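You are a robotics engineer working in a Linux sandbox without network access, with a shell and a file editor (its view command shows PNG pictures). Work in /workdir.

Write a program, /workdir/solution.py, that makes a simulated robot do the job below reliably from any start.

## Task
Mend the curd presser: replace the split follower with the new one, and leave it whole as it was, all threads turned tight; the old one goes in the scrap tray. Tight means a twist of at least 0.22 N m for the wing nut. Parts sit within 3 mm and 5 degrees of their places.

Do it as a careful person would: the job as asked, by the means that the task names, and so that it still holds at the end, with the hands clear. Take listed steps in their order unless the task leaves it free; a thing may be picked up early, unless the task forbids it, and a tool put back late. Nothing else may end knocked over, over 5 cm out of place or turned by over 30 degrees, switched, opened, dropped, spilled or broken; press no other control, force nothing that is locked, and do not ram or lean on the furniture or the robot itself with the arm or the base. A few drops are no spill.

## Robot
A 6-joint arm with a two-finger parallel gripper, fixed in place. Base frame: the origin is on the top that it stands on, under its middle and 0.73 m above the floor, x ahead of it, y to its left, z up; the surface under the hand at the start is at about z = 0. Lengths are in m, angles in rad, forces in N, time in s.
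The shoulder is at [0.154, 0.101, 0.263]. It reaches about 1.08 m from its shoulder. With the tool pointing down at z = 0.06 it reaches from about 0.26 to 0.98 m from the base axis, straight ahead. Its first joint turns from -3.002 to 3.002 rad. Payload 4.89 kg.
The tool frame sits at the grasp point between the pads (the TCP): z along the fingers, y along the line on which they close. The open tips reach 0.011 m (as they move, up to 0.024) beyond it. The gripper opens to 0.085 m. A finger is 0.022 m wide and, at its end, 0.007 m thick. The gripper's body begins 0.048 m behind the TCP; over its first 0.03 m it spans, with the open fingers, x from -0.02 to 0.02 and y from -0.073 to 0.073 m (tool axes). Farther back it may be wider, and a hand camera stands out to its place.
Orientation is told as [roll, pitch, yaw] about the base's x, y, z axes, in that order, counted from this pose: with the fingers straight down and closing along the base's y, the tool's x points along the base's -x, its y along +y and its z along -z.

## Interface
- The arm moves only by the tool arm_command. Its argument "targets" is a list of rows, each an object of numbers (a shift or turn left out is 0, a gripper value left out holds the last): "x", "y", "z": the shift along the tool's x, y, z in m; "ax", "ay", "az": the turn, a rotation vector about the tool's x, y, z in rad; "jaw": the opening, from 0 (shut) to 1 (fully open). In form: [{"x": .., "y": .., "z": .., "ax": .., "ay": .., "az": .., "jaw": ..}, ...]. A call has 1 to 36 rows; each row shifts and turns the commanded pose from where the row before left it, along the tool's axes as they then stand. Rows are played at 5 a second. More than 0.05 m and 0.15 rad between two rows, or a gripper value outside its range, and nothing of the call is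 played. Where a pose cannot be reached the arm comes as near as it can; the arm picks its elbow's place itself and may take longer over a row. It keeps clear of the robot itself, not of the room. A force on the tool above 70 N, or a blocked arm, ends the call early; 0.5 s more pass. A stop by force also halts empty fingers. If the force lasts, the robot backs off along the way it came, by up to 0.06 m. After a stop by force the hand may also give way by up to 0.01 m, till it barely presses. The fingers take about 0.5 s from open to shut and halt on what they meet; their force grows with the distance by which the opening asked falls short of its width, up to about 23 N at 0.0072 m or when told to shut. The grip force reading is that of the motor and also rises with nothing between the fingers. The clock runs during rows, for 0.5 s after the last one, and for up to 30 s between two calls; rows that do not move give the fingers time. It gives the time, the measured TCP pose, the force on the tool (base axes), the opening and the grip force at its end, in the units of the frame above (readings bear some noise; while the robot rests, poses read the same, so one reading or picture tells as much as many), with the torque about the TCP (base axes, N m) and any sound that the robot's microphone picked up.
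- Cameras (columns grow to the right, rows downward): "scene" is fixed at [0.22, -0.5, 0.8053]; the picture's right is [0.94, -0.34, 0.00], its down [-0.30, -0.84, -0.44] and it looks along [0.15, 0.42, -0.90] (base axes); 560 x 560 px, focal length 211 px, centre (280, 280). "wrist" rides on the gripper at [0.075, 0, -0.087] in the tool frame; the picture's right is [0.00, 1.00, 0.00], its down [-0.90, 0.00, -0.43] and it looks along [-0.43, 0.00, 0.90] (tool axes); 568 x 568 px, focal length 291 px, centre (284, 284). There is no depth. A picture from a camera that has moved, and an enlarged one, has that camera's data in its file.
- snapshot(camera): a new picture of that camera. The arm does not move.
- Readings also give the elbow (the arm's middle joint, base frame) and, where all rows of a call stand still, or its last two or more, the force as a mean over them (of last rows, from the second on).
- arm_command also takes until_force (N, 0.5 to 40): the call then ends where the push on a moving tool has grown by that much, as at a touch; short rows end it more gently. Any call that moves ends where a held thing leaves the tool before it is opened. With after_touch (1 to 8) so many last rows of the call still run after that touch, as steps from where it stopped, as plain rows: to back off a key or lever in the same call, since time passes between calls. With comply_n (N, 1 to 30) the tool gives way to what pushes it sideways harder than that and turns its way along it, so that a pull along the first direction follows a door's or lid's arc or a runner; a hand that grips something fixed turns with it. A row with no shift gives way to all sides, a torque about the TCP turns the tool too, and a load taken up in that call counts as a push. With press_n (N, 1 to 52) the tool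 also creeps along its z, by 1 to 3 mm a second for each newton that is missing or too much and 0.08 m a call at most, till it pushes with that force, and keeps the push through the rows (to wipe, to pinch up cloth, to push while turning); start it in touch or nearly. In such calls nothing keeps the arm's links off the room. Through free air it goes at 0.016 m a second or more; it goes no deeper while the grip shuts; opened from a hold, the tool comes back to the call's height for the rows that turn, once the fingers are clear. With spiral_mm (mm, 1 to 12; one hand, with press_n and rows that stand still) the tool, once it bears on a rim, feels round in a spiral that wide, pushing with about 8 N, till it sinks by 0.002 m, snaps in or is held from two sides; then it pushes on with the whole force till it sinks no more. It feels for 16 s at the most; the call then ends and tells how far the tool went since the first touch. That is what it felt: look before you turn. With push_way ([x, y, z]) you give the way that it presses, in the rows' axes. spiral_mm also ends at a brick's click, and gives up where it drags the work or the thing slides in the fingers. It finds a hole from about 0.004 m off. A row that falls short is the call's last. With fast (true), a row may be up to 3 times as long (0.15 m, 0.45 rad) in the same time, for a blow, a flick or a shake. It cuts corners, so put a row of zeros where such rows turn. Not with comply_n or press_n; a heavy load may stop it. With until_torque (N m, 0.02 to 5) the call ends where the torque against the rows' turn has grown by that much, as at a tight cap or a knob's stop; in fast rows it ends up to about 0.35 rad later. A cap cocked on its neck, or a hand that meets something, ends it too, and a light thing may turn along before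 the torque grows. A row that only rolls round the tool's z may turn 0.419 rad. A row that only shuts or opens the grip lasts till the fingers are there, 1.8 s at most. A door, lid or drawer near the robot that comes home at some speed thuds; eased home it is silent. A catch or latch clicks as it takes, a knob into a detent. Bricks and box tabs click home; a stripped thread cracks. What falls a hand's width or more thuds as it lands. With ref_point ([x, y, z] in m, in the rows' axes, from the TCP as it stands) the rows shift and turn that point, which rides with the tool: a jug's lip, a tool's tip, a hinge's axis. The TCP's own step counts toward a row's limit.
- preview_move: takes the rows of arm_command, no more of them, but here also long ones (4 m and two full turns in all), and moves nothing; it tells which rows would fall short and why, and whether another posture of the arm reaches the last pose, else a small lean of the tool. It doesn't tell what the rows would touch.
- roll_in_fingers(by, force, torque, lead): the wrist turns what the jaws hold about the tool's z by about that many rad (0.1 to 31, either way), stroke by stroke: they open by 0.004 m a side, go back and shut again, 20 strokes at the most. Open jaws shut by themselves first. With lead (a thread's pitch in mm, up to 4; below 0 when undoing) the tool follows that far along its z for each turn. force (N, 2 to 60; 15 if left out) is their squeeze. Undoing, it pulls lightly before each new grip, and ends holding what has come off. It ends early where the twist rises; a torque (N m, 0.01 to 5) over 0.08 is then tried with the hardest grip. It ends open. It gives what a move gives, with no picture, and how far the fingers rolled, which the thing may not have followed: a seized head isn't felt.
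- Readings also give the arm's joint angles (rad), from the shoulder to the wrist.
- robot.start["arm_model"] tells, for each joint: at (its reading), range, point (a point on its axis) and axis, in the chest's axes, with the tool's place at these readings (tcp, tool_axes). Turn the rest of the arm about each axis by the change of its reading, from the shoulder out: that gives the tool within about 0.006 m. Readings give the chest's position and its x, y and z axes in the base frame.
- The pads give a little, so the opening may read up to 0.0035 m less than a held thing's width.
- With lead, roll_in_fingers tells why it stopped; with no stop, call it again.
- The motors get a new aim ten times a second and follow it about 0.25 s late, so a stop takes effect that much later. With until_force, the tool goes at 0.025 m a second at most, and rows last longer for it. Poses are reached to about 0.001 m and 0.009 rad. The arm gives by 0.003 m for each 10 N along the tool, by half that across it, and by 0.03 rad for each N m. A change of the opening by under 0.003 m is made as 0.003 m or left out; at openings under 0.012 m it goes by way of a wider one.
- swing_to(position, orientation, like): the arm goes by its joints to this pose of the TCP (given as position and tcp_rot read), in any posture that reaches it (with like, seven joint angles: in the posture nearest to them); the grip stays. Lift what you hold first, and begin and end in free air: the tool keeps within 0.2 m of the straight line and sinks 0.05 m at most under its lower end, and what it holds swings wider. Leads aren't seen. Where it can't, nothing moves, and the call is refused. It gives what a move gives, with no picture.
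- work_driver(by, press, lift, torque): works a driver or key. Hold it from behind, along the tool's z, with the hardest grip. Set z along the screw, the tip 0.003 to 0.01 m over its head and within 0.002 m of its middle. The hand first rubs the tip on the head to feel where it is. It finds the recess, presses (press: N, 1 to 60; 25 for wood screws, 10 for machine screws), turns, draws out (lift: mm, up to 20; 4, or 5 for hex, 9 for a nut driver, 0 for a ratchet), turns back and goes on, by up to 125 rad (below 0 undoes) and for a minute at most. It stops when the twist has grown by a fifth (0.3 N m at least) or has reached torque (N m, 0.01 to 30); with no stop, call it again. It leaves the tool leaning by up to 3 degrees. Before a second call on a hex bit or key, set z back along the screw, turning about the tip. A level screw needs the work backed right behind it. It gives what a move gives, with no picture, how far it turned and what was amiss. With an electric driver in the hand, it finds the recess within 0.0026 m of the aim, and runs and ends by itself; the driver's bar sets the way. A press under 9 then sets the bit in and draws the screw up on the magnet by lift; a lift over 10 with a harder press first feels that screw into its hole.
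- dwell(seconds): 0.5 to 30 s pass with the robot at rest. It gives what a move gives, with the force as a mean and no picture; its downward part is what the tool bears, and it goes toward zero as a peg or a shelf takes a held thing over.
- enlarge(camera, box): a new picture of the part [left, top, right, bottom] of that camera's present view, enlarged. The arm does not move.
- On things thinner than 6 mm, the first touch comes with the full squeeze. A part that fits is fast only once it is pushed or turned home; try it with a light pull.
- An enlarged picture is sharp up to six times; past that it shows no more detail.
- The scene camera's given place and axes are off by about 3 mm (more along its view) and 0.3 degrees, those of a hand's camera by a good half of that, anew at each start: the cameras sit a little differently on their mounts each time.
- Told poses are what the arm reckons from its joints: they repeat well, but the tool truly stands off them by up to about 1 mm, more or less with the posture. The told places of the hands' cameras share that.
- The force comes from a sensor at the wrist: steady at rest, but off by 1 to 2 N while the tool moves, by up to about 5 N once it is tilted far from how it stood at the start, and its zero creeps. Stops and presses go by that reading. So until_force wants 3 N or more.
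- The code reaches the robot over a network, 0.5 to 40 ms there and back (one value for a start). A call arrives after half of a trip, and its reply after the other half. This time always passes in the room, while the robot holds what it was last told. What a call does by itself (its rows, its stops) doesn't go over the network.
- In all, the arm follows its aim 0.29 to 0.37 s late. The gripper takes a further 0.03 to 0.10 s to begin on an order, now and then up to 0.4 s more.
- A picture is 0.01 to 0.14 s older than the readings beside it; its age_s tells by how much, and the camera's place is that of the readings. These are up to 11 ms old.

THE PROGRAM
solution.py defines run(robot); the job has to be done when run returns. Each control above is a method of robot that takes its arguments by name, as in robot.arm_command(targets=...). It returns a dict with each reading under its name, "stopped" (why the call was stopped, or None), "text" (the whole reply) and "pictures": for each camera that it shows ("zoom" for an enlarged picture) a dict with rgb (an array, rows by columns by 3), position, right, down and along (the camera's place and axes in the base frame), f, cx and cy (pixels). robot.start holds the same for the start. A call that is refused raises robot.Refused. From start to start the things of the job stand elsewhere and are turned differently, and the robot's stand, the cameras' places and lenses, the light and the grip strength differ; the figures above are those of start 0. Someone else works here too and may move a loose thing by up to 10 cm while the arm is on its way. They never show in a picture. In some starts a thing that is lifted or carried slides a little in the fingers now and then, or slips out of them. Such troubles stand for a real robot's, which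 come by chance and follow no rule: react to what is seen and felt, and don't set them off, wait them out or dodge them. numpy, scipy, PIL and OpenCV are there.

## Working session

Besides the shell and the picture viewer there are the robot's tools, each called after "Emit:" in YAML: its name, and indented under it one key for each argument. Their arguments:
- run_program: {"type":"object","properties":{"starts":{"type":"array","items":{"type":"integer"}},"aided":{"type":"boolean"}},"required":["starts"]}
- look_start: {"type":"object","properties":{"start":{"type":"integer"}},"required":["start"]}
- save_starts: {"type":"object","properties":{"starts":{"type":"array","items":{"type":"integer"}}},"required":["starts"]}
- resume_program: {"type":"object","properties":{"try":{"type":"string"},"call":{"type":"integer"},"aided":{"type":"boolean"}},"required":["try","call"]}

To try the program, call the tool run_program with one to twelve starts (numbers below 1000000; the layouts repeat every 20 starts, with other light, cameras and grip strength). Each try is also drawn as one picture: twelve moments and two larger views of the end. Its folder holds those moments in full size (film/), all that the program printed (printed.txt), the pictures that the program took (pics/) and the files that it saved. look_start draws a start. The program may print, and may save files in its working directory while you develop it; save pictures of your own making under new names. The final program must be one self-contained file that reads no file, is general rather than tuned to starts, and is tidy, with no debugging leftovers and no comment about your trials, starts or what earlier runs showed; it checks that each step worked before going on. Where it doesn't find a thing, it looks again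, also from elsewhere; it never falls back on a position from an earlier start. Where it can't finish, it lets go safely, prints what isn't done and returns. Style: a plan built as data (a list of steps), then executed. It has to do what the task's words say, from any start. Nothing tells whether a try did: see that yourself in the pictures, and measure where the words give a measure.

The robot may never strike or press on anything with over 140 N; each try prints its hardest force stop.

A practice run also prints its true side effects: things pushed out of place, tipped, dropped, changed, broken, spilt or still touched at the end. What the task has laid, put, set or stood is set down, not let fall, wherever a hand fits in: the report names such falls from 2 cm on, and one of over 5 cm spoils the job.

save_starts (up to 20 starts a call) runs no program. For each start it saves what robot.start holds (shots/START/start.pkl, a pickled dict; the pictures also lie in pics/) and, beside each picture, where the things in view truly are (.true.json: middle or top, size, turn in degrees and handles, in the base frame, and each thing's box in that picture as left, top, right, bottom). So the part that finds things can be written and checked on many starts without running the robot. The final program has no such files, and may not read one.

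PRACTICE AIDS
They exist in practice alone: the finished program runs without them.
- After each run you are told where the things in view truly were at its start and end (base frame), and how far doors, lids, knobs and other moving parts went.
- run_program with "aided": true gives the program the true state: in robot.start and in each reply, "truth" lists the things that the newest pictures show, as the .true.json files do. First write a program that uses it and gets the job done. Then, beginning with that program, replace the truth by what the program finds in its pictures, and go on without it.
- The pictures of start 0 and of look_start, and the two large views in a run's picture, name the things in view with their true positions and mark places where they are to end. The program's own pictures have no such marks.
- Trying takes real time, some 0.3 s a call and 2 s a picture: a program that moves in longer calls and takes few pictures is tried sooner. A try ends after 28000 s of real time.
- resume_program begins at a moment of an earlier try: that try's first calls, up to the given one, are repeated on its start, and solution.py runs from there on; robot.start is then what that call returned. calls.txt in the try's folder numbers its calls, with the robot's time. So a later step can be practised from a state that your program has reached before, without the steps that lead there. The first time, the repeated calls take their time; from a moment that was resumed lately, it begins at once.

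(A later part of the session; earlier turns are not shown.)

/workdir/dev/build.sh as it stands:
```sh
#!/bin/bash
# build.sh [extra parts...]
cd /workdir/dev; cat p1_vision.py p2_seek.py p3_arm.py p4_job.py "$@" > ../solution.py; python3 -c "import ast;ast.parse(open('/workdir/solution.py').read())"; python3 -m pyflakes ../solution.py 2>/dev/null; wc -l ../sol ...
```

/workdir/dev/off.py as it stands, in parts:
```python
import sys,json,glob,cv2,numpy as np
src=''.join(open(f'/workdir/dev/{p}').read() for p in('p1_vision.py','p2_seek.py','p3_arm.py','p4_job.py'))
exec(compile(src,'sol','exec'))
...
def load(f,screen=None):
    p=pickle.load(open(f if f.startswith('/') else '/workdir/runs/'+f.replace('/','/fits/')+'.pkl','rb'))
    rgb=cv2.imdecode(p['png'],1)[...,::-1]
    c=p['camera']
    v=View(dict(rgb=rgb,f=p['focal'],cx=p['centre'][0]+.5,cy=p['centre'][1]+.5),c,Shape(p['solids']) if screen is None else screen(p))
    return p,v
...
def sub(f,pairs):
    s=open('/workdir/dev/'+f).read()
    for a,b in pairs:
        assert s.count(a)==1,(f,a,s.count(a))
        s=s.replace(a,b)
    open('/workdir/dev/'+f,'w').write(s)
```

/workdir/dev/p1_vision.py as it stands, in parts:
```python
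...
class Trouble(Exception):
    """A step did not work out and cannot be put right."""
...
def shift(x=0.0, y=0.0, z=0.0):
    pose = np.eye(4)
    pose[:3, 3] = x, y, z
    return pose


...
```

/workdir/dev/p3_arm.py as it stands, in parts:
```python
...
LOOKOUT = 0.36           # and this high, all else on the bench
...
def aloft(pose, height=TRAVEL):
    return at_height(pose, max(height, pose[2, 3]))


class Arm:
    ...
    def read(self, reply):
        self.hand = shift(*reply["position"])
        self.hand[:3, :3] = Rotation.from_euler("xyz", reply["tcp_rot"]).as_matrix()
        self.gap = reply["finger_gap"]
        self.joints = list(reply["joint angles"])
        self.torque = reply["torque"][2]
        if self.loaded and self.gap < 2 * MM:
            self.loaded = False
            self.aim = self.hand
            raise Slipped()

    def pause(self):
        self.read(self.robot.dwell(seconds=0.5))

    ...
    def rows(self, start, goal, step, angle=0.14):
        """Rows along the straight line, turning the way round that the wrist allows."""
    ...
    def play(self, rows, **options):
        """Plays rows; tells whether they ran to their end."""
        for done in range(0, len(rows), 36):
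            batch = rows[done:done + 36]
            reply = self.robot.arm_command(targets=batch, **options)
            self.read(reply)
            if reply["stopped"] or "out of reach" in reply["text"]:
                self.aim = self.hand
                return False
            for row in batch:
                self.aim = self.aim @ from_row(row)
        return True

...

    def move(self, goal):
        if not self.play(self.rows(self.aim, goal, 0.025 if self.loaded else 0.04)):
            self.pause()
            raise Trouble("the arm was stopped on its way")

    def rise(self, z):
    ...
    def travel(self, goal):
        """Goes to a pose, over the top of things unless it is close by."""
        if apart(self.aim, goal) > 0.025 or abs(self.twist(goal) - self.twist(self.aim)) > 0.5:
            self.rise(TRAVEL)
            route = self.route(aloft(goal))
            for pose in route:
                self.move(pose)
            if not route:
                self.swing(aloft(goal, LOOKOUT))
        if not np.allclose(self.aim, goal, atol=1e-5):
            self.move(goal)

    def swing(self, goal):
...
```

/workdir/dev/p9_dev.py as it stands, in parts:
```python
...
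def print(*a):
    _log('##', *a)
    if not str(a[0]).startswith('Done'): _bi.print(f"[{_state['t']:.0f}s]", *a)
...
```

```bash
cd /workdir; cat dev/p4_job.py | head -n 420
```

```text
# ---------------------------------------------------------------------------------- the job

SNUG = 0.12              # N m: a nut that takes this much has stopped running freely
TIGHT = 0.50             # N m: well over the 0.22 asked for
FIRM = 0.75              # N m: no nut is forced beyond this
BEHIND = 0.12, 0.26      # how far behind the presser the hand goes freely, when low and when high
BACK = shift(z=0.045)    # from a grip to where the open fingers are clear of the part
SLIDES = (np.eye(4), shift(z=-6 * MM), shift(5 * MM), shift(-5 * MM), turn(y=0.15), turn(y=-0.15))


class Part:
    """A loose part: how it is gripped, where it belongs in the presser and where it is."""

    def __init__(self, kind, grip, pinches, width, jaw, home=None, mouth=None):
        self.kind, self.shape = kind, kind.shape
        self.grip = grip         # the TCP's height over its foot when it is held
        self.look = self.shape.corners()[:, 2].max() + 0.030     # and for a close look
        self.pinches = pinches   # the points on it at which leaning fingers can take it
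        self.width = width
        self.jaw = jaw           # the opening that clears it
        self.home = home         # in the presser's frame
        self.mouth = mouth       # the height at which its foot meets what it goes on or in
        self.pose = None
        self.hold = None         # in the hand's frame
        self.angle = 0.0         # a nut's heading, followed through all its turns
        self.seat_angle = 0.0    # and the one at which it is back on its seat

    def corners(self):
        return apply(self.pose, self.shape.corners())

    def middle(self):
        return self.corners().mean(axis=0)

    def foot(self):
        return self.shape.foot(self.pose)

    def on_edge(self):
        return self.kind is BAR_KIND and tilt(self.pose) > PI / 4

    def count(self, about=0.0):
        """Brings a nut's angle up to date with its pose, after a turn of about this much."""
        self.angle += about + wrap(heading(self.pose) - self.angle - about, PI)


def turn_to_seat(z):
    """The turn that takes a nut from this height down to its seat."""
    return 2 * PI * (NUT_SEAT - z) / PITCH


def wing_nut(x):
    return Part(NUT_KIND, 0.026, [0.013 * UP], 0.018, 0.6, shift(x, 0, NUT_SEAT), STUD_TOP)


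def cross_bar():
    pinches = [(x, 0, 0.010) for x in np.linspace(-0.09, 0.09, 7)]
    return Part(BAR_KIND, 0.025, pinches, 0.036, 0.75, shift(z=BAR_FOOT), STUD_TOP)


def follower():
    return Part(FOLLOWER_KIND, 0.056, [0.045 * UP], 0.036, 0.75, shift(z=CURD_TOP), MOULD_TOP)


def within(shape, pose, points):
    """Which of the points lie over or under a box-like shape."""
    return (np.abs(apply(inverse(pose), points)) < shape.corners().max(axis=0))[:, :2].all(axis=1)


def righting(hold):
    """The hand's lean about its y at which a part with this hold is most upright."""
    return float(np.clip(-math.atan2(hold[0, 2], hold[2, 2]), *LEANS))


class Job:
    """The steps of the plan, and what they share."""

    def __init__(self, robot):
        self.robot = robot
        self.arm = Arm(robot)
        self.presser = None
        self.front = 1           # the presser's side, along its y, with the most bare bench
        self.load = None
        self.origin = None       # the hand as it took its load, if that stood free on the bench
        self.bumps = []          # points at which the fingertips have met something unforeseen
        self.tray = Part(TRAY_KIND, 0, [], 0, 1.0)
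        self.parts = {"near nut": wing_nut(-STUD_X), "far nut": wing_nut(STUD_X),
                      "cross bar": cross_bar(), "split follower": follower(),
                      "new follower": follower()}

    # Looking

    def outlook(self, hand):
        """A view that tells what the camera would show with the hand at this pose."""
        return View(self.robot.start["pictures"]["wrist"], hand @ self.arm.mount,
                    gripper(self.arm.gap).at(hand))

    def look(self, at=None, behind=Shape()):
        """A picture of the hand's camera, enlarged round the points `at` if they are given."""
        self.arm.pause()
        whole = self.outlook(self.arm.hand)
        return View(self.picture(whole, at), whole.camera, whole.screen + behind)

    def picture(self, whole, at):
        size = min(whole.rgb.shape[:2])
        if at is not None:
            pixels = whole.project(at)
            side = max(size / 5, 1.5 * np.ptp(pixels, axis=0).max())
            if side < 0.8 * size:
                middle = (pixels.min(axis=0) + pixels.max(axis=0)) / 2
                left, top = (int(n) for n in np.clip(middle - side / 2, 0, size - side - 1))
                box = [left, top, left + int(side), top + int(side)]
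                return self.robot.enlarge(camera="wrist", box=box)["pictures"]["zoom"]
        return self.robot.snapshot(camera="wrist")["pictures"]["wrist"]

    def scene(self):
        return View(self.robot.snapshot(camera="scene")["pictures"]["scene"])

    def drawn_in(self, hand):
        """A pose of the hand, shifted away from where a wall or tall things may be."""
        if self.presser is None:
            way = np.append(hand[:2, 3] - self.arm.base, 0)
            usual = self.arm.radius(shift(*self.robot.start["position"]))
            return shift(*way * min(0, usual / self.arm.radius(hand) - 1)) @ hand
        forward = self.front * self.presser[:3, 1]
        excess = forward @ (self.presser - hand)[:3, 3] - BEHIND[int(hand[2, 3] > LOOKOUT - MM)]
        return shift(*forward * max(0, excess)) @ hand

    def station(self, x, y, z):
        return self.arm.easy(self.drawn_in(shift(x, y, z))[:3, 3])

    def lookouts(self, centre, height, spacing):
        """Pictures from over a place, then from all round it, as far as the arm gets."""
        arm = self.arm
        stations = [(0, 0, height, 0)] + [(0, 0, LOOKOUT, yaw) for yaw in (PI / 2, -PI / 2)]
        stations += [(x, y, LOOKOUT, 0) for x, y, _ in circle(spacing, 0, 6)]
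        for x, y, z, yaw in stations:
            hand = self.station(centre[0] + x, centre[1] + y, z) @ turn(z=yaw)
            if 0.3 < arm.radius(hand) < 0.9 and self.visit(hand):
                yield self.look()

    def visit(self, hand):
        """Takes the hand to a pose high up, if there is a clear way; tells if it did."""
        with contextlib.suppress(Trouble):
            self.arm.rise(hand[2, 3])
            if self.arm.route(hand):
                self.arm.travel(hand)
                return True
        return False

    def seated(self, part):
        """Whether a part stands on its studs or in the mould."""
        return (upright(part.pose) and part.pose[2, 3] > 0.05
                and apart(part.pose, self.presser @ part.home) < 6 * MM)

    def others(self, part):
        return [other for other in self.parts.values()
                if other is not part and other.pose is not None]

    def obstacles(self, part, floor):
        """Points on all that is known to stand over the height `floor`, but for one part."""
        things = [(BOARD + STUDS + MOULD, self.presser)] + [
            (other.shape, other.pose) for other in self.others(part) + [self.tray]]
        top = lattice((0, 0), 0.115, 0.01).reshape(-1, 3) + BOARD_TOP * UP
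        points = np.concatenate([apply(pose, shape.edges[:, 0]) for shape, pose in things]
                                + [apply(self.presser, top[within(BOARD, np.eye(4), top)])]
                                + self.bumps)
        return points[points[:, 2] > floor + 3 * MM]

    def screen(self, part):
        """The solids on the presser that may stand between the camera and a part."""
        shapes = [other.shape.at(other.pose) for other in self.others(part)
                  if self.seated(other) and not self.seated(part)]
        return sum(shapes, (STUDS + MOULD_WALL).at(self.presser))

    def search(self, view, part, centre, radius, dismissed=()):
        """A part's support and pose near a point on the bench, in the tray or on the presser."""
        places = part.kind.places(centre, radius)
        if part is not self.tray:
            if self.tray.pose is not None:
                places[within(TRAY, self.tray.pose, places), 2] = TRAY_FLOOR
            on_board = within(BOARD, self.presser, places)
            places[on_board, 2] = NUT_SEAT if centre[2] > BAR_FOOT else BOARD_TOP
            places = places if part.kind is NUT_KIND else places[~on_board]
        taken = [other.pose for other in self.others(part) if other.kind.colour is part.kind.colour]
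        return sight(view, part.kind, places, taken + list(dismissed))

    def leads(self, view, part, centre, dismissed):
        """Supports and poses for a part: on its seat, in the view, on the presser enlarged."""
        if part.home is not None:
            seat = self.seat(part)
            taken = any(self.seated(other) and apart(other.pose, seat) < 0.02
                        for other in self.others(part) if other.kind is part.kind)
            near = apart(seat, shift(*centre)) < 0.12
            if near and not taken and view.shows(seat[None, :3, 3])[0]:
                yield SURE, seat
        for radius in (0.03, 0.16, 0.45):
            yield self.search(view, part, centre, radius, dismissed)
        if part.kind is NUT_KIND:
            tiles = [(0.06 * i, 0.05 * j, BOARD_TOP) for i, j in QUADRANTS]
            for tile in apply(self.presser, tiles + [(-0.06, 0, NUT_SEAT), (0.06, 0, NUT_SEAT)]):
                if view.shows(tile[None])[0]:
                    close = self.look(tile + circle(0.065, 0, 8), self.screen(part))
                    yield self.search(close, part, tile, 0.07, dismissed)

    def find(self, part):
        """Looks for a part round where it was last seen; gives the picture that shows it."""
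        last = self.presser if part.pose is None else part.pose
        centre = last[:3, 3] * [1, 1, 0]
        for view in self.lookouts(centre, TRAVEL, 0.25):
            dismissed = []
            for grade, pose in self.leads(view, part, centre, dismissed):
                if grade > LIKELY:
                    part.pose = pose
                    if part is self.tray or self.view_at(part, pose) and (
                            np.linalg.norm((part.pose - last)[:3, 3]) < 0.01 or self.confirm(part)):
                        return view
                    dismissed.append(pose)
        raise Trouble("it is nowhere to be seen")

    def confirm(self, part):
        """Whether a part shows at the same place from another side, as a likeness does not."""
        arm = self.arm
        here, middle = arm.aim, part.middle()
        hands = [self.station(x, y, LOOKOUT) @ turn(z=k * PI / 4) for k in range(-3, 4)
                 for x, y, _ in np.linspace(middle, self.presser[:3, 3], 4)[:3]]
        hands.sort(key=lambda hand: 2 * apart(hand, part.pose) - apart(hand @ arm.mount,
                                                                      here @ arm.mount))
        if not any(self.outlook(hand).shows(middle[None], 60)[0] and self.visit(hand)
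                   for hand in hands):
            return True
        if self.view_at(part, part.pose) and np.linalg.norm(part.middle() - middle) < 0.015:
            return True
        self.visit(here)
        return False

    def view_at(self, part, guess, spread=None):
        """Takes an enlarged picture of a part; tells whether it is near the guessed pose.

        With a `spread` the part can only be as far from the guess as that allows.
        """
        kind = part.kind
        view = self.look(apply(guess, part.shape.corners()), self.screen(part))
        turns = range(20) if kind is NUT_KIND and upright(guess) else [0]
        guesses = [guess @ turn(z=wrap(k * PI / 20, PI)) for k in turns]
        found = best_fit(view, part.shape, guesses, spread or kind.spread(3 * MM, 0.2),
                         0.65 * kind.reaches)
        if found[0] < SURE and spread is None:
            found = max(or_propped(found, view, kind, [guess]),
                        self.search(view, part, guess[:3, 3], 3 * kind.margin), key=first)
        if found[0] > BELIEVED:
            part.pose = found[1]
        return found[0] > BELIEVED

    def over(self, part, pose, height):
        """The level hand this high over a part's pose, ready to grip it."""
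        yaw = heading(pose if part.kind.period else self.presser)
        return self.arm.easy(pose[:3, 3] + height * UP, yaw, PI)

    # Finding the work

    def survey(self):
        """Finds the presser, the tray and the new follower, and calibrates the hand's camera."""
        self.arm.jaws(1.0)
        views = self.measure_presser()
        ground = Ground(self.presser, 0.35, views[0])
        self.front = 1 if ground.cells[ground.bare][:, 1].mean() > 0 else -1
        for name, part in self.parts.items():
            if name != "new follower":
                part.pose = self.presser @ part.home
        for part in (self.tray, self.parts["new follower"]):
            for view in views:
                grade, pose = self.search(view, part, self.presser[:3, 3], 0.5)
                if grade > BELIEVED:
                    part.pose = pose
                    break
            else:
                self.find(part)

    def presser_leads(self):
        """Poses at which the presser may be, from ever more pictures."""
        pictures = self.robot.start["pictures"]
        places = PRESSER_KIND.places(self.arm.base, 0.95)
        for view in (View(pictures["scene"]), View(pictures["wrist"])):
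            yield from seek(view, PRESSER_KIND, places, count=1)
        for view in self.lookouts(self.robot.start["position"], LOOKOUT, 0.35):
            for each in (view, self.scene()):
                yield from seek(each, PRESSER_KIND, places, count=1)

    def measure_presser(self):
        arm = self.arm
        for lead in self.presser_leads():
            if not 0.3 < arm.radius(lead) < 0.9:
                continue
            arm.rise(LOOKOUT)
            arm.travel(arm.easy(lead[:3, 3] + LOOKOUT * UP, heading(lead), PI))
            views = [self.look()]
            grade, pose = sight(views[0], PRESSER_KIND, PRESSER_KIND.places(lead[:2, 3], 0.12))
            if grade < LIKELY - 0.1:
                continue
            hand = arm.easy(pose[:3, 3] + TRAVEL * UP)
            for yaw in (-0.75 * PI, -0.25 * PI, 0.25 * PI, 0.75 * PI):
                arm.travel(hand @ turn(z=yaw))
                views.append(self.look())
            grade, pose, correction = calibrate(views[1:], pose)
            if grade > LIKELY:
                for view in views:
                    view.camera = view.told @ correction
                arm.mount = arm.mount @ correction
                self.presser = arm.easy(pose[:3, 3], heading(pose), PI)
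                return views
        raise Trouble("the presser is nowhere to be seen")

    def bench(self, part):
        """A map of the bare bench in front of the presser, seen from several sides."""
        arm = self.arm
        views = []
        for along, forward in ((-0.1, 0.08), (0.1, 0.08), (0.25, 0.20)):
            if self.visit(self.presser @ shift(along, forward * self.front, LOOKOUT + 0.06)):
                held = part.shape.at(arm.hand @ part.hold) if arm.loaded else Shape()
                views.append(self.look(behind=held))
        ground = Ground(self.presser, 0.55, *views)
        for other in self.others(part):
            ground.mark(other.pose, 0.025, False)
        return ground

    def free_places(self, part):
        """Places in front of the presser where a part can be laid, the best first."""
        ground = self.bench(part)
        half = part.shape.corners()[:, 0].max() - 0.02
        line = np.linspace([-half, 0, 0], [half, 0, 0], 9)
        spots = ground.cells[::2, ::2].reshape(-1, 3)
        spots = spots[(self.front * spots[:, 1] > 0.16) & (np.abs(spots).max(axis=1) < 0.42)]
        room = ground.room(spots[:, None] + line).min(axis=1)
        cost = np.linalg.norm(spots * [0.7, 1, 0], axis=1) - 6 * np.minimum(room, 0.075)
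        spots = spots[[index for index in np.argsort(cost) if room[index] > 0.04]]
        while len(spots):
            yield self.over(part, self.presser @ shift(*spots[0]), 0.0)
            spots = spots[np.linalg.norm(spots - spots[0], axis=1) > 0.035]

    def free_place(self, part, hands, yaws=(0,)):
        """A free place, turned so that there is room for these hands, given in its frame.

        If it can be, it is so far within reach that the part may still be pushed about.
        """
        arm = self.arm
        obstacles = self.obstacles(part, 0.0)

        def serves(hand):
            return (arm.suits(hand) and self.has_room(hand, part.jaw, obstacles)
                    and arm.route(hand, hand @ BACK, aloft(hand @ BACK)))

        for spare, place in itertools.product((0.1, 0.05, 0.01), self.free_places(part)):
            grips = [place @ shift(*way) for way in circle(spare, part.grip, 8)]
            if all(arm.route(grip) for grip in sorted(grips, key=arm.bearing)):
                for yaw in yaws:
                    if all(serves(place @ turn(z=yaw) @ hand) for hand in hands):
                        return place @ turn(z=yaw)
        raise Trouble("there is no free place on the bench")

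    # Taking and putting

    def approach(self, part):
        """Finds a part again and brings the open hand as close over it as it can get."""
        arm = self.arm
        arm.jaws(part.jaw)
        for _ in range(6):
            view = None if self.seated(part) else self.find(part)
            if self.seated(part):
                arm.travel(self.over(part, part.pose, part.look))
            else:
                hand = self.roomy_grip(part, view)
                while not self.can_descend(part, hand):
                    if hand[2, 3] > TRAVEL:
                        return
                    hand = shift(z=0.03) @ hand
                self.descend(hand)
            if self.view_at(part, part.pose):
                return
            part.pose = at_height(part.pose, 0.0)
        raise Trouble("it does not show where it should be")

    def descend(self, hand):
        """Goes over a pose and down to it, backing off from anything that is in the way."""
        arm = self.arm
        arm.travel(self.drawn_in(aloft(hand)))
        for goal in (aloft(hand), hand):
            start = arm.aim
            if not np.allclose(start, goal, atol=1e-5) and arm.feel(goal, 8, 5 * MM):
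                way = (start - goal)[:3, 3]
                arm.move(shift(*0.02 * way / np.linalg.norm(way)) @ arm.aim)
                return False
        return True

    def has_room(self, hand, opening, obstacles):
        """Whether the hand with this opening can come straight down to this pose."""
        return all(self.arm.clears(at_height(hand, z), opening, obstacles)
                   for z in np.arange(hand[2, 3], TRAVEL, 0.02))

    def can_descend(self, part, hand, *further):
        """Whether the open hand can come down to this pose at a loose part."""
        obstacles = self.obstacles(part, part.foot())
        return self.has_room(hand, part.jaw, obstacles) and bool(self.arm.route(hand, *further))

    def roomy_grip(self, part, view):
        """The hand over a loose part, turned to where camera and knuckles have room."""
        arm = self.arm
        ground = Ground(level(part.pose[:3, 3] * [1, 1, 0], 0), 0.25, view)
        for point in np.linspace(-1, 1, 11) * max(0, part.shape.corners()[:, 0].max() - 0.05):
            ground.mark(part.pose @ shift(point), 0.075, True)
        over = (*part.middle()[:2], part.corners()[:, 2].max() + 0.030)
        period = part.kind.period if upright(part.pose) else 0
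        hand = arm.easy(over, heading(part.pose), period)
        hands = [hand @ turn(z=yaw) for yaw in np.arange(0, 2 * PI, period or PI / 8)]
        down = shift(z=part.grip - part.look)

        def demerit(choice):
            bulk = apply(turn(z=heading(choice)), [(-0.08, 0, 0), (0, 0.05, 0), (0, -0.05, 0)])
            return 0.005 * abs(arm.twist(choice)) - min(ground.room(bulk).min(), 0.05)
```

```bash
cd /workdir; cat dev/p4_job.py | tail -n +421
```

```text
        hands = sorted((each for each in hands if abs(arm.twist(each)) < TWIST_LIMIT), key=demerit)
        return next((each for each in hands if self.can_descend(part, down @ each)), hands[0])

    def holds(self, part):
        return abs(self.arm.gap - part.width) < 4 * MM

    def straddle(self, hand):
        """Brings the open fingers round a part; notes where they are if they do not get there."""
        arm = self.arm
        if not arm.feel(hand, 6, 3 * MM):
            arm.settle(hand)
        elif np.linalg.norm((arm.hand - hand)[:3, 3]) > 4 * MM:
            tips = [(i * 0.008, j * (arm.gap / 2 + 0.004), -tip_reach(arm.gap))
                    for i, j in QUADRANTS]
            self.bumps.append(apply(arm.hand, tips))
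            return False
        return True

    def grasp(self, part):
        """Closes the fingers on a part, wherever and however it lies by now."""
        arm = self.arm
        for attempt in range(10):
            self.approach(part)
            askew = wrap(heading(part.pose) - heading(arm.aim), PI) if part.kind.period else 0
            hand = level(apply(part.pose, part.grip * UP), heading(arm.aim) + askew)
            if not (self.seated(part) or upright(part.pose) and self.can_descend(part, hand)):
                if not self.free(part, attempt) and attempt > 1:
                    break
                continue
            above = shift(z=part.look - part.grip) @ hand
            if self.seated(part) or not arm.feel(above, 8, 5 * MM):
                arm.settle(above)
                if self.straddle(hand):
                    arm.jaws(0.0)
                    if self.holds(part):
                        origin = None if self.seated(part) else hand
                        return self.bear(part, shift(z=-part.grip), origin)
                    arm.jaws(part.jaw)
            arm.rise(max(above[2, 3], arm.aim[2, 3] + 0.01))
        raise Trouble("the fingers do not get hold of it")

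    def bear(self, part, hold, origin=None):
        part.hold, self.origin, self.bumps = hold, origin, []
        self.load, self.arm.loaded = part, True

    def free(self, part, attempt):
        """Gets a toppled or hemmed-in part nearer to standing on the free bench.

        Tells whether there was room to try it.
        """
        self.arm.travel(self.presser @ shift(z=LOOKOUT))
        drag_first = part.on_edge() != (attempt % 4 == 3)
        remedies = (self.drag, self.rescue) if drag_first else (self.rescue, self.drag)
        return any(remedy(part) for remedy in remedies)

    def drag(self, part):
        """Draws a part into the open with the shut fingertips, or tips a bar on edge over."""
        arm = self.arm
        middle, obstacles = part.middle(), self.obstacles(part, part.foot())
        ways = apply(turn(z=heading(part.pose) + PI / 2),
                     circle(0.045, 0, 2 if part.kind is BAR_KIND else 12))
        ways = sorted(ways, key=lambda way: -cdist([middle + way, middle + way / 2], obstacles)
                      .min(axis=1).sum())
        top = np.append(middle[:2], part.corners()[:, 2].max() + tip_reach(0) + 5 * MM)
        for way, yaw in itertools.product(ways[:3], np.arange(0, 2 * PI, PI / 2)):
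            hand = level(top - 0.6 * way * part.on_edge(), math.atan2(-way[1], -way[0]) + yaw)
            low = shift(z=-0.012) @ hand
            path = (hand, low, shift(*way) @ low)
            if (arm.suits(hand) and all(self.has_room(pose, 0.0, obstacles) for pose in path[::2])
                    and arm.route(*path)):
                arm.jaws(0.0)
                if self.descend(hand):
                    arm.feel(low, 3, MM)
                    arm.feel(shift(*way - MM * UP) @ arm.aim, 10, 3 * MM)
                arm.rise(TRAVEL)
                return True
        return False

    def leaning_grips(self, part):
        """Hands that can take a toppled or hemmed-in part, those that right it best first."""
        corners, floor = part.corners(), part.foot()
        long = part.kind is BAR_KIND
        square = heading(part.pose if long or upright(part.pose) else part.pose @ turn(y=-PI / 2))
        choices = []
        for pinch, yaw, lean, aside in itertools.product(
                apply(part.pose, part.pinches), np.arange(0, 2 * PI, PI if long else PI / 8),
                np.linspace(LEANS[0], -LEANS[0], 7), np.linspace(-0.01, 0.01, 5)):
            corner = np.clip(FINGER_HALF * lean / -LEANS[0] + aside, -FINGER_HALF, FINGER_HALF)
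            low = floor + 1.2 * MM + FINGER_HALF * abs(math.sin(lean)) - corner * math.sin(lean)
            tips = level((*pinch[:2], max(low, pinch[2] - 0.015)), square + yaw) @ turn(y=lean)
            width = min(np.ptp(corners @ tips[:3, 1]), 0.042)
            hand = tips @ shift(-corner, 0, tip_reach(width))
            hold = inverse(hand) @ part.pose
            demerit = (tilt(turn(y=righting(hold)) @ hold) + 0.5 * abs(wrap(yaw, PI / 2))
                       + 20 * abs(aside) + 0.1 * abs(lean) + 0.02 * abs(self.arm.twist(hand))
                       + 3 * np.linalg.norm(pinch - part.middle()))
            choices.append((demerit, hand))
        return [hand for _, hand in sorted(choices, key=first)]

    def rescue(self, part):
        """Takes a part with a leaning hand to the free bench.

        If the grip cannot right it, it is laid down so that the best grip has room next time.
        """
        arm = self.arm
        obstacles = np.concatenate([self.obstacles(part, part.foot()),
                                    apply(part.pose, part.shape.edges[:, 0])])
        grips = self.leaning_grips(part)
        hand = next((grip for grip in grips if arm.suits(grip)
                     and arm.clears(grip, part.jaw, obstacles)
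                     and self.can_descend(part, grip @ BACK, grip)), None)
        if hand is None:
            return False
        part.hold = inverse(hand) @ part.pose
        lean = righting(part.hold)
        if tilt(turn(y=lean) @ part.hold) < 0.5:
            hands = [self.stance(part, lean)]
        else:
            lie = inverse(level((*part.middle()[:2], part.foot()), heading(hand)))
            hands = [lie @ hand, lie @ grips[0]]
        yaws = (0, PI) if part.kind is BAR_KIND else (PI / 2, -PI / 2, 0, PI)
        aside = self.free_place(part, hands, yaws) @ hands[0]
        if self.descend(hand @ BACK):
            arm.settle(hand @ BACK)
            if self.straddle(hand):
                arm.jaws(0.0)
                if arm.gap > 0.012:
                    self.bear(part, part.hold)
                    arm.move(arm.aim @ BACK)
                    self.set_down(aside)
                else:
                    arm.jaws(part.jaw)
            arm.move(arm.aim @ BACK)
        arm.rise(TRAVEL)
        return True

    def stance(self, part, lean):
        """The hand with this lean, in the frame of the place on which the held part rests."""
        corners = apply(turn(y=lean) @ part.hold, part.shape.corners())
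        return shift(*-corners.mean(axis=0)[:2], max(-corners[:, 2].min(), 0.02)) @ turn(y=lean)

    def set_down(self, hand):
        """Lowers the held part at this pose of the hand till it touches, and lets go of it."""
        self.arm.travel(shift(z=0.025) @ hand)
        if not self.arm.feel(at_height(hand, 0.01), 4, 1.5 * MM):
            raise Trouble("the bench is not felt under it")
        self.release()

    def take(self, part):
        """Lifts a part straight up, clear of what it sat on or in."""
        arm = self.arm
        for _ in range(3):
            self.grasp(part)
            start = arm.aim
            clear = part.mouth + 6 * MM if self.seated(part) else part.pose[2, 3] + 0.01
            if not arm.feel(at_height(start, clear + part.grip), 9, 3 * MM):
                return
            arm.move(start)
            self.release()
            if part.kind is NUT_KIND and self.seated(part):
                self.spin(part, -PI)
                self.spin(part, 3 * PI)
            arm.rise(part.pose[2, 3] + part.look)
        raise Trouble("it does not come free")

    def release(self):
        part, self.load = self.load, None
        part.pose = self.arm.hand @ part.hold
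        self.arm.jaws(part.jaw)

    def check_hold(self, part):
        """Measures how a part sits in the fingers: as they gripped it, or as it has slid since."""
        view = self.look(apply(self.arm.hand @ part.hold, part.shape.corners()))
        hand, reaches = self.arm.hand, 0.65 * part.kind.reaches
        spin = {NUT_KIND: 0.2, BAR_KIND: 0.02, FOLLOWER_KIND: 0}[part.kind]
        spread = np.array([3 * MM, MM, 3 * MM, 0.01, 0.06, spin])
        found = best_fit(view, part.shape, [hand @ shift(z=-part.grip)], spread / 6, reaches[2:],
                         hand)
        if found[0] < SURE:
            guesses = [hand @ slide @ part.hold for slide in SLIDES]
            found = max(found, best_fit(view, part.shape, guesses, spread, reaches, hand),
                        key=first)
        if found[0] > LIKELY:
            part.hold = inverse(hand) @ found[1]

    def lower(self, part, target, mouth, entry):
        """Lowers the held part to a pose; tells whether it came to rest there.

        From the height `mouth` down it may meet something; `entry` shifts it at that height.
        Once it is well past the mouth, it is pushed on more firmly if it sticks.
        """
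        arm = self.arm
        target = self.over(part, target, 0)
        arm.travel(at_height(target, mouth + 0.015) @ inverse(part.hold))
        self.check_hold(part)
        arm.settle(entry @ at_height(target, mouth + 0.005) @ inverse(part.hold),
                   0.5 * MM if mouth == STUD_TOP else MM)
        for force in (4, 10):
            met = arm.feel(shift(z=-0.008) @ target @ inverse(part.hold), force, 1.5 * MM)
            foot = (arm.hand @ part.hold)[2, 3]
            down = foot < target[2, 3] + (0.010 if mouth < MOULD_TOP else 4 * MM)
            if down or foot > mouth - 0.012:
                break
        return met and down

    def deliver(self, part, target, mouth, entries):
        """Tries the entries in turn; gives the pose at which the held part came to rest, if any."""
        for entry in entries:
            pose = target()
            if self.lower(part, pose, mouth, entry):
                return pose
            self.arm.rise(mouth + part.grip + 0.01)
        return None

    def put_back(self):
        """Sets the held part down where it stood on the bench, or else at a free place."""
        hand = self.origin
        if hand is None:
            stance = self.stance(self.load, 0.0)
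            hand = self.free_place(self.load, [stance]) @ stance
        self.set_down(hand)

    def carry(self, part, target, mouth, entries=(np.eye(4),) * 3):
        """Takes a part to the pose that `target()` gives, with a new grip as often as need be."""
        arm = self.arm
        for _ in range(8):
            try:
                self.take(part)
                pose = self.deliver(part, target, mouth, entries)
                if pose is None:
                    print("  it does not go into its place, so it is gripped anew")
                    self.put_back()
                    continue
                self.release()
            except Slipped:
                print("  it slipped from the fingers")
                part.pose = at_height(flat(arm.hand), 0.0)
                self.load = None
                arm.rise(TRAVEL)
                continue
            arm.move(at_height(arm.aim, pose[2, 3] + part.look))
            if self.view_at(part, pose) and upright(part.pose) and apart(part.pose, pose) < 6 * MM:
                return
        raise Trouble("it does not come to rest in its place")

    def lay_aside(self, part):
        place = self.free_place(part, [shift(z=part.grip)])
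        self.carry(part, lambda: place, 0.005)

    def scrap(self, part):
        self.find(self.tray)
        self.carry(part, self.tray_floor, TRAY.corners()[:, 2].max())

    def tray_floor(self):
        """The middle of the tray, seen again past the follower in the fingers."""
        arm = self.arm
        for side in (0.07, -0.07):
            arm.travel(self.over(self.load, self.tray.pose, TRAVEL) @ shift(0.06, side))
            view = self.look(behind=FOLLOWER.at(arm.hand @ self.load.hold))
            grade, pose = self.search(view, self.tray, self.tray.pose[:3, 3], 0.2)
            if grade > LIKELY:
                self.tray.pose = pose
                break
        else:
            self.find(self.tray)
        return at_height(self.tray.pose, TRAY_FLOOR)

    def seat(self, part):
        """Where a part comes to rest in the presser; a nut does so on its stud's tip."""
        return self.presser @ shift(z=THREAD if part.kind is NUT_KIND else 0) @ part.home

    def install(self, part):
        middle = np.eye(4)
        if part.kind is FOLLOWER_KIND:
            middle = shift(*(self.mould() - self.presser)[:3, 3])
        entries = [middle, middle] + [shift(*way) @ middle for way in circle(1.2 * MM, 0, 6)]
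        self.carry(part, lambda: self.seat(part), part.mouth, entries)

    def mould(self):
        """Where the empty mould stands; it has a little play on the board."""
        self.arm.travel(self.presser @ shift(z=TRAVEL))
        view = self.look(apply(self.presser, MOULD.corners()), STUDS.at(self.presser))
        grade, pose = best_fit(view, MOULD, [self.presser], (2 * MM, 2 * MM, 0, 0, 0, 0),
                               (3 * MM, 2 * MM, MM))
        if grade < LIKELY:
            raise Trouble("the mould is not in its place")
        return pose

    # Turning the nuts

    def view_nut(self, nut, rise=3 * MM, across=0.5 * MM):
        """Measures the height and the wings' heading of a nut on its stud."""
        if not self.view_at(nut, nut.pose, (across, across, rise, 0, 0, 0.2)):
            raise Trouble("the nut does not show on its stud")
        nut.count()

    def reach_nut(self, nut, **spreads):
        """Brings the open fingers down round a nut on its stud."""
        arm = self.arm
        arm.jaws(nut.jaw)
        arm.travel(self.over(nut, nut.pose, nut.look))
        self.view_nut(nut, **spreads)
        hand = self.over(nut, nut.pose, nut.grip)
        arm.settle(shift(z=nut.look - nut.grip) @ hand)
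        if arm.feel(hand, 6, 4 * MM):
            raise Trouble("something is in the fingers' way")
        arm.settle(hand)

    def roll(self, angle, **options):
        count = math.ceil(abs(angle) / 0.4)
        return self.arm.play([{"az": -angle / count}] * count, **options) if count else True

    def wind_back(self, nut, way):
        """Lines the open fingers up with the wings; gives the turn that is then free."""
        arm = self.arm
        twist = way * arm.twist(level(nut.pose[:3, 3], heading(nut.pose)))
        twist = PI / 2 + 0.6 - (PI / 2 + 0.6 - twist) % PI
        self.roll(arm.twist(arm.aim) - way * twist)
        return twist + PI / 2

    def end_stroke(self, nut, foot, start):
        """Lets go of a nut that has followed the wrist since its twist was `start`."""
        arm = self.arm
        nut.pose = level((*nut.pose[:2, 3], foot), heading(arm.hand))
        nut.count(start - arm.twist(arm.hand))
        arm.jaws(nut.jaw)

    def spin(self, nut, angle):
        """Turns a nut by strokes, undoing it if the angle is positive; tells if it ran freely."""
        arm = self.arm
        way = math.copysign(1, angle)
        guard = {} if way > 0 else {"until_torque": SNUG}
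        misses = 0
        while way * angle > 0.01:
            stroke = way * min(self.wind_back(nut, way), abs(angle))
            foot = min(nut.pose[2, 3] + stroke * PITCH / (2 * PI), NUT_SEAT + THREAD)
            hand = level((*nut.pose[:2, 3], foot + nut.grip), heading(arm.aim))
            if apart(arm.hand, hand) > 0.8 * MM:
                arm.settle(at_height(hand, arm.aim[2, 3]))
            arm.play([{"jaw": 0.0}, as_row(inverse(arm.aim) @ hand)])
            start = arm.twist(arm.hand)
            free = self.holds(nut) and self.roll(stroke, **guard)
            if self.holds(nut):
                self.end_stroke(nut, foot, start)
                if not free:
                    return False
                angle -= stroke
            elif misses < 4:
                misses += 1
                self.reach_nut(nut)
            else:
                raise Trouble("the fingers do not keep hold of the nut")
        return True

    def unscrew(self, nut):
        """Undoes a nut until it rests loose on its stud's tip."""
        self.reach_nut(nut, rise=0, across=2 * MM)
        nut.home = inverse(self.presser) @ level(nut.pose[:3, 3], heading(self.presser))
        self.spin(nut, PI / 2)
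        self.view_nut(nut)
        for _ in range(3):
            self.spin(nut, turn_to_seat(nut.pose[2, 3] - THREAD) + PI)
            self.view_nut(nut)
            if nut.pose[2, 3] > NUT_SEAT + THREAD - 1.5 * MM:
                return self.arm.rise(nut.pose[2, 3] + nut.look)
        raise Trouble("the nut does not rise on its thread")

    def run_down(self, nut):
        """Screws a nut down from its stud's tip, counting the turns so that the bar ends level."""
        self.reach_nut(nut)
        nut.seat_angle = nut.angle + turn_to_seat(NUT_SEAT + THREAD)
        for _ in range(6):
            free = self.spin(nut, nut.seat_angle - nut.angle - PI / 6)
            self.view_nut(nut)
            seen = nut.angle + turn_to_seat(nut.pose[2, 3])
            if abs(seen - nut.seat_angle) > 2.5 * PI:
                nut.seat_angle = seen
            if nut.angle < nut.seat_angle + (0 if free else 2 * PI):
                return self.arm.rise(nut.pose[2, 3] + nut.look)
            if not free:
                self.spin(nut, PI)
                self.view_nut(nut)
        raise Trouble("the nut does not run down its thread")

    def tighten(self, nut):
        """Twists a nut on until it is both tight and down on its seat."""
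        self.reach_nut(nut)
        goal = TIGHT
        for _ in range(10):
            torque = self.wring(nut, goal)
            self.view_nut(nut)
            if torque >= FIRM or torque >= TIGHT and nut.angle < nut.seat_angle + 0.1:
                print(f"  it holds {torque:.2f} N m")
                return self.arm.rise(nut.pose[2, 3] + nut.look)
            goal = max(goal, min(torque + 0.08, FIRM))
        raise Trouble("the nut does not come tight")

    def wring(self, nut, goal):
        """Twists a nut by one slow stroke at the most; gives the torque that it then holds."""
        arm = self.arm
        self.wind_back(nut, -1)
        arm.settle(level(nut.pose[:3, 3] + nut.grip * UP, heading(arm.aim)))
        zero, start, torque = arm.torque, arm.twist(arm.hand), 0.0
        arm.jaws(0.0)
        while torque < goal and arm.twist(arm.aim) < TWIST_LIMIT - 0.15:
            if not arm.play([{"az": 0.025}] * (2 if torque > goal - 0.15 else 5)):
                raise Trouble("the hand is stopped as it turns")
            if arm.torque - zero >= goal:
                arm.pause()
            torque = arm.torque - zero
        self.end_stroke(nut, nut.pose[2, 3], start)
        return torque if torque >= goal else 0.0

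    # Finishing

    def inspect(self):
        """Checks that every part of the presser is back in its place."""
        for name in ("cross bar", "near nut", "far nut"):
            part = self.parts[name]
            home = self.presser @ part.home
            self.arm.travel(self.over(part, part.pose, part.look))
            if part.kind is NUT_KIND:
                self.view_nut(part)
            elif not self.view_at(part, home, part.kind.spread(2 * MM, 0.05)):
                raise Trouble(f"the {name} does not show in its place")
            if np.linalg.norm((part.pose - home)[:3, 3]) > 3 * MM:
                raise Trouble(f"the {name} is out of its place")

    def withdraw(self):
        self.arm.rise(LOOKOUT)

    def give_up(self):
        """Sets down what the fingers hold, opens them and lifts the hand clear."""
        arm = self.arm
        steps = [lambda: arm.loaded and self.put_back(),
                 lambda: arm.loaded and arm.feel(at_height(arm.aim, 0.01), 4, 2 * MM),
                 lambda: arm.jaws(0.75), lambda: arm.rise(LOOKOUT)]
        for step in steps:
                step()


PLAN = [
    ("find the presser, the tray and the new follower", Job.survey),
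    ("unscrew the near nut", Job.unscrew, "near nut"),
    ("lay the near nut aside", Job.lay_aside, "near nut"),
    ("unscrew the far nut", Job.unscrew, "far nut"),
    ("lay the far nut aside", Job.lay_aside, "far nut"),
    ("lay the cross bar aside", Job.lay_aside, "cross bar"),
    ("put the split follower in the scrap tray", Job.scrap, "split follower"),
    ("put the new follower in the mould", Job.install, "new follower"),
    ("put the cross bar on the studs", Job.install, "cross bar"),
    ("put the far nut on its stud", Job.install, "far nut"),
    ("screw the far nut down", Job.run_down, "far nut"),
    ("put the near nut on its stud", Job.install, "near nut"),
    ("screw the near nut down", Job.run_down, "near nut"),
    ("tighten the near nut", Job.tighten, "near nut"),
    ("tighten the far nut", Job.tighten, "far nut"),
    ("check the presser", Job.inspect),
    ("lift the hand clear", Job.withdraw),
]


def run(robot):
    job = Job(robot)
    for number, (words, step, *names) in enumerate(PLAN):
        try:
            step(job, *(job.parts[name] for name in names))
        except Exception as trouble:    # whatever it is, the hand has to let go safely
            job.give_up()
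            print(f"Could not {words}: {trouble}.")
            print("Not done: " + "; ".join(entry[0] for entry in PLAN[number:]) + ".")
            return
        print(f"Done: {words}.")
```

```bash
cd /workdir/dev; cp -r ../dev/p*.py /tmp/ 2>/dev/null; mkdir -p bak6; cp p*.py bak6/; python - <<'EOF'
from off import sub
sub('p3_arm.py', [
('''            self.read(reply)
            if reply["stopped"] or "out of reach" in reply["text"]:
''','''            self.read(reply)
            if self.stopped or "out of reach" in reply["text"]:
'''),
('''        self.torque = reply["torque"][2]
''','''        self.torque = reply["torque"][2]
        self.stopped = reply.get("stopped")
'''),
('''    def move(self, goal):
        if not self.play(self.rows(self.aim, goal, 0.025 if self.loaded else 0.04)):
            self.pause()
            raise Trouble("the arm was stopped on its way")
''','''    def attempt(self, goal):
        """Goes to a pose as far as the arm reaches; tells whether it got there."""
        if self.play(self.rows(self.aim, goal, 0.025 if self.loaded else 0.04)):
            return True
        stopped = self.stopped
        self.pause()
        if stopped:
            raise Trouble("the arm was stopped on its way")
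        return False

    def move(self, goal):
        if not self.attempt(goal):
            raise Trouble("the arm does not reach so far")
'''),
('''            route = self.route(aloft(goal))
            for pose in route:
                self.move(pose)
            if not route:
                self.swing(aloft(goal, LOOKOUT))
        if not np.allclose(self.aim, goal, atol=1e-5):
            self.move(goal)
''','''            if not self.cross(aloft(goal)):
                self.swing(aloft(goal, LOOKOUT))
        if not np.allclose(self.aim, goal, atol=1e-5):
            self.move(goal)

    def cross(self, goal):
        """Goes to a pose high up by straight lines, if it can; when cramped, it turns later."""
        for _ in range(3):
            route = self.route(goal)
            if all(self.attempt(pose) for pose in route):
                return bool(route)
            self.attempt(shift(*(goal - self.aim)[:3, 3] / 3) @ self.aim)
        return False
'''),
])
EOF
./build.sh p9_dev.py; cat p9_dev.py; grep -n "stopped" ../runs/043_start302/log.txt | head -3; python - <<'EOF'
import pickle,glob
f=glob.glob('/workdir/shots/*/start.pkl')[0]
d=pickle.load(open(f,'rb')); print(d.keys(), d.get('stopped'))
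EOF
```

```text
1845 ../solution.py


# ======================================================================== DEV ONLY
import pickle as _pickle, time as _time, traceback as _tb, builtins as _bi, os as _os, sys as _sys
_LOG = open('log.txt', 'a')
_state = {'n': 0, 'truth': None, 'job': None, 'fit': 0, 't': 0}
def _log(*a):
    _LOG.write(' '.join(str(x) for x in a) + '\n'); _LOG.flush()
def print(*a):
    _log('##', *a)
    if not str(a[0]).startswith('Done'): _bi.print(f"[{_state['t']:.0f}s]", *a)
def _p(T):
    e = Rotation.from_matrix(T[:3, :3]).as_euler('ZYX', degrees=True)
    return f"({T[0,3]*1e3:.1f} {T[1,3]*1e3:.1f} {T[2,3]*1e3:.1f} y{e[0]:.1f} p{e[1]:.1f} r{e[2]:.1f})"
def _who():
    names = [f.name for f in _tb.extract_stack() if not f.name.startswith('_') and f.name not in ('run', '<module>', 'play', 'call', '<lambda>', '<genexpr>')]
    return '.'.join(names[-3:])
class _Robot:
    def __init__(s, r): s._r = r; s.start = r.start; s.Refused = r.Refused
    def __getattr__(s, name):
        f = getattr(s._r, name)
        def call(**kw):
            try: rep = f(**kw)
            except s._r.Refused as e:
                _log('REFUSED', name, e); raise
            _state['n'] += 1
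            if rep.get('truth'): _state['truth'] = rep['truth']
            if 'position' in rep and name != 'snapshot':
                _state['t'] = rep['t']
                p = np.array(rep['position']) * 1e3; r = np.array(rep['tcp_rot']) * 1e3
                known = ('t:', 'position', 'tcp_rot', 'ft_force', 'torque:', 'finger_gap', 'grasp_force', 'joint angles', 'elbow', 'joints allow', 'chest', 'mean force', 'stopped in', 'stops so far')
                ex = ' | '.join(l for l in rep['text'].split('\n') if l and not l.startswith(known))
                o = {k: v for k, v in kw.items() if k.startswith('until')}
                _log(f"{_state['n']} t{rep['t']:.1f} {_who()} n{len(kw.get('targets', []))}{o or ''} p {p[0]:.1f} {p[1]:.1f} {p[2]:.1f} r {r[0]:.0f} {r[1]:.0f} {r[2]:.0f} j7 {rep['joint angles'][-1]:.2f} F{rep['ft_force']} Tz{rep['torque'][2]} g{rep['finger_gap']*1e3:.1f}", (rep['stopped'] or '')[:90], ex[:200])
            else:
                _log(_state['n'], name, _who(), rep['text'][:150].replace('\n', ' ') if name == 'preview_move' else '')
            return rep
        return call
_NAMES = {id(NUT): 'nut', id(BAR): 'bar', id(FOLLOWER): 'follower', id(TRAY): 'tray', id(PRESSER): 'presser', id(MOULD): 'mould'}
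_best_fit = best_fit
def best_fit(view, shape, guesses, spread, reaches, axes=np.eye(4), **kw):
    source, guesses = guesses, []
    def _tap():
        for g in source:
            guesses.append(g); yield g
    out = _best_fit(view, shape, _tap(), spread, reaches, axes, **kw)
    grade, pose = out
    _state['fit'] += 1; nm = _NAMES.get(id(shape), '?')
    if pose is None:
        _log(f"   FIT{_state['fit']} {nm} {_who()} none of {len(guesses)}")
    else:
        tr = ''
        if _state['truth']:
            c = apply(pose, (shape.corners().min(0) + shape.corners().max(0)) / 2)
            L = [t for t in _state['truth'] if 'centre' in t and nm in t['name']]
            if L:
                t = min(L, key=lambda t: np.linalg.norm(c - t['centre'])); tr = f"TRUE {[round(x*1e3) for x in t['centre'][:2]]} z{t['foot_top_z'][0]*1e3:.0f} y{t['yaw']} t{t['tilt']}"
        rel = 'inhand' + _p(inverse(axes) @ pose) if not np.allclose(axes, np.eye(4)) else ''
        _log(f"   FIT{_state['fit']} {nm} {_who()} s{grade:.2f} of{len(guesses)} {_p(pose)} {rel} {tr}")
    _os.makedirs('fits', exist_ok=True)
    _pickle.dump(dict(n=_state['n'], focal=view.focal, centre=view.centre, camera=view.camera, solids=view.screen.solids, shape=nm, guesses=guesses, spread=spread, reaches=reaches, axes=axes, pose=pose, grade=grade, truth=_state['truth'], who=_who(),
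                      png=cv2.imencode('.png', view.rgb.astype('u1')[..., ::-1])[1]), open(f"fits/{_state['fit']:03d}.pkl", 'wb'))
    return out
_calibrate = calibrate
def calibrate(views, presser):
    g, pose, c = _calibrate(views, presser)
    _log('   CAL', _p(pose), 'corr', _p(c), round(g, 2))
    return g, pose, c
_run = run
def run(robot):
    try:
        _run(_Robot(robot))
    except Exception:
        _log(_tb.format_exc()); raise
    _bi.print('end at', _state['t'], 'calls', _state['n'])
def _snap(job):
    return dict(n=_state['n'], presser=job.presser, front=job.front, mount=job.arm.mount, aim=job.arm.aim, base=job.arm.base, offset=job.arm.offset, tray=job.tray.pose,
                wrist={k: v for k, v in job.robot.start['pictures']['wrist'].items()},
                parts={k: (p.pose, p.home) for k, p in job.parts.items()})
def _wrap_step(step, k):
    def _f(job, *a):
        step(job, *a)
        _pickle.dump(_snap(job), open(f'state_{k:02d}.pkl', 'wb'))
    return _f
PLAN[:] = [(w, _wrap_step(s, k), *r) for k, (w, s, *r) in enumerate(PLAN)]
163:152 t179.4 lower.travel.move n9 p 29.2 -729.4 83.1 r 2 2 -1576 j7 -0.22 F[0.2, 0.1, -0.4] Tz-0.01 g0.0 stopped in row 8: the held thing left the tool; the commanded pose is now the measured one heard: thud
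199:183 t217.3 deliver.lower.feel n13{'until_force': 4} p 29.8 -729.6 28.1 r 0 -5 -1581 j7 -0.22 F[0.3, 0.0, 0.7] Tz0.0 g18.0 stopped in row 9: the force on the tool changed by as much as was asked; the commanded pos 
682:657 t396.2 deliver.lower.feel n13{'until_force': 4} p 29.1 -830.0 29.2 r 1 0 -1582 j7 -0.19 F[0.0, 0.5, 0.1] Tz0.0 g18.0 stopped in row 11: the force on the tool changed by as much as was asked; the commanded po 
dict_keys(['stopped', 'text', 't', 'position', 'tcp_rot', 'ft_force', 'torque', 'finger_gap', 'grasp_force', 'joint angles', 'elbow', 'chest position', 'chest axes', 'pictures', 'arm_model']) None
```

```bash
cd /workdir/dev; sed -i 's/reply.get("stopped")/reply["stopped"]/' p3_arm.py; ./build.sh p9_dev.py
```

```text
1845 ../solution.py
```

Emit:
run_program:
  starts: [302]
  aided: true

```text
start 302: the program ran to its end; ended at 943 s after 1280 calls; force stops 0; side effects: none; picture: runs/044_start302/film.png
truly, at the start (base frame, m): curd mould middle [0.2, -0.57, 0.062], turned -90.0 degrees; new follower middle [0.178, -0.83, 0.033], turned 125.0 degrees; cross bar middle [0.2, -0.57, 0.147], turned -90.0 degrees; wing nut middle [0.2, -0.485, 0.166], turned -90.0 degrees; wing nut middle [0.2, -0.655, 0.166], turned -90.0 degrees; split follower middle [0.2, -0.57, 0.105], turned -90.0 degrees; scrap top [0.305, -0.3, 0.004], turned -90.0 degrees
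truly, at the end (base frame, m): curd mould middle [0.2, -0.57, 0.061], turned -90.0 degrees; new follower middle [0.2, -0.569, 0.105], turned 126.0 degrees; cross bar middle [0.201, -0.569, 0.147], turned -90.0 degrees; wing nut middle [0.2, -0.485, 0.166], turned -121.0 degrees; wing nut middle [0.2, -0.655, 0.166], turned -130.0 degrees; split follower middle [0.305, -0.299, 0.037], turned -90.0 degrees; scrap top [0.305, -0.3, 0.004], turned -90.0 degrees; leaflet middle [0.432, -0.891, 0.133], turned -99.0 degrees
[895s]   it holds 0.52 N m
[925s]   it holds 0.50 N m
end at 943.2 calls 1280
```

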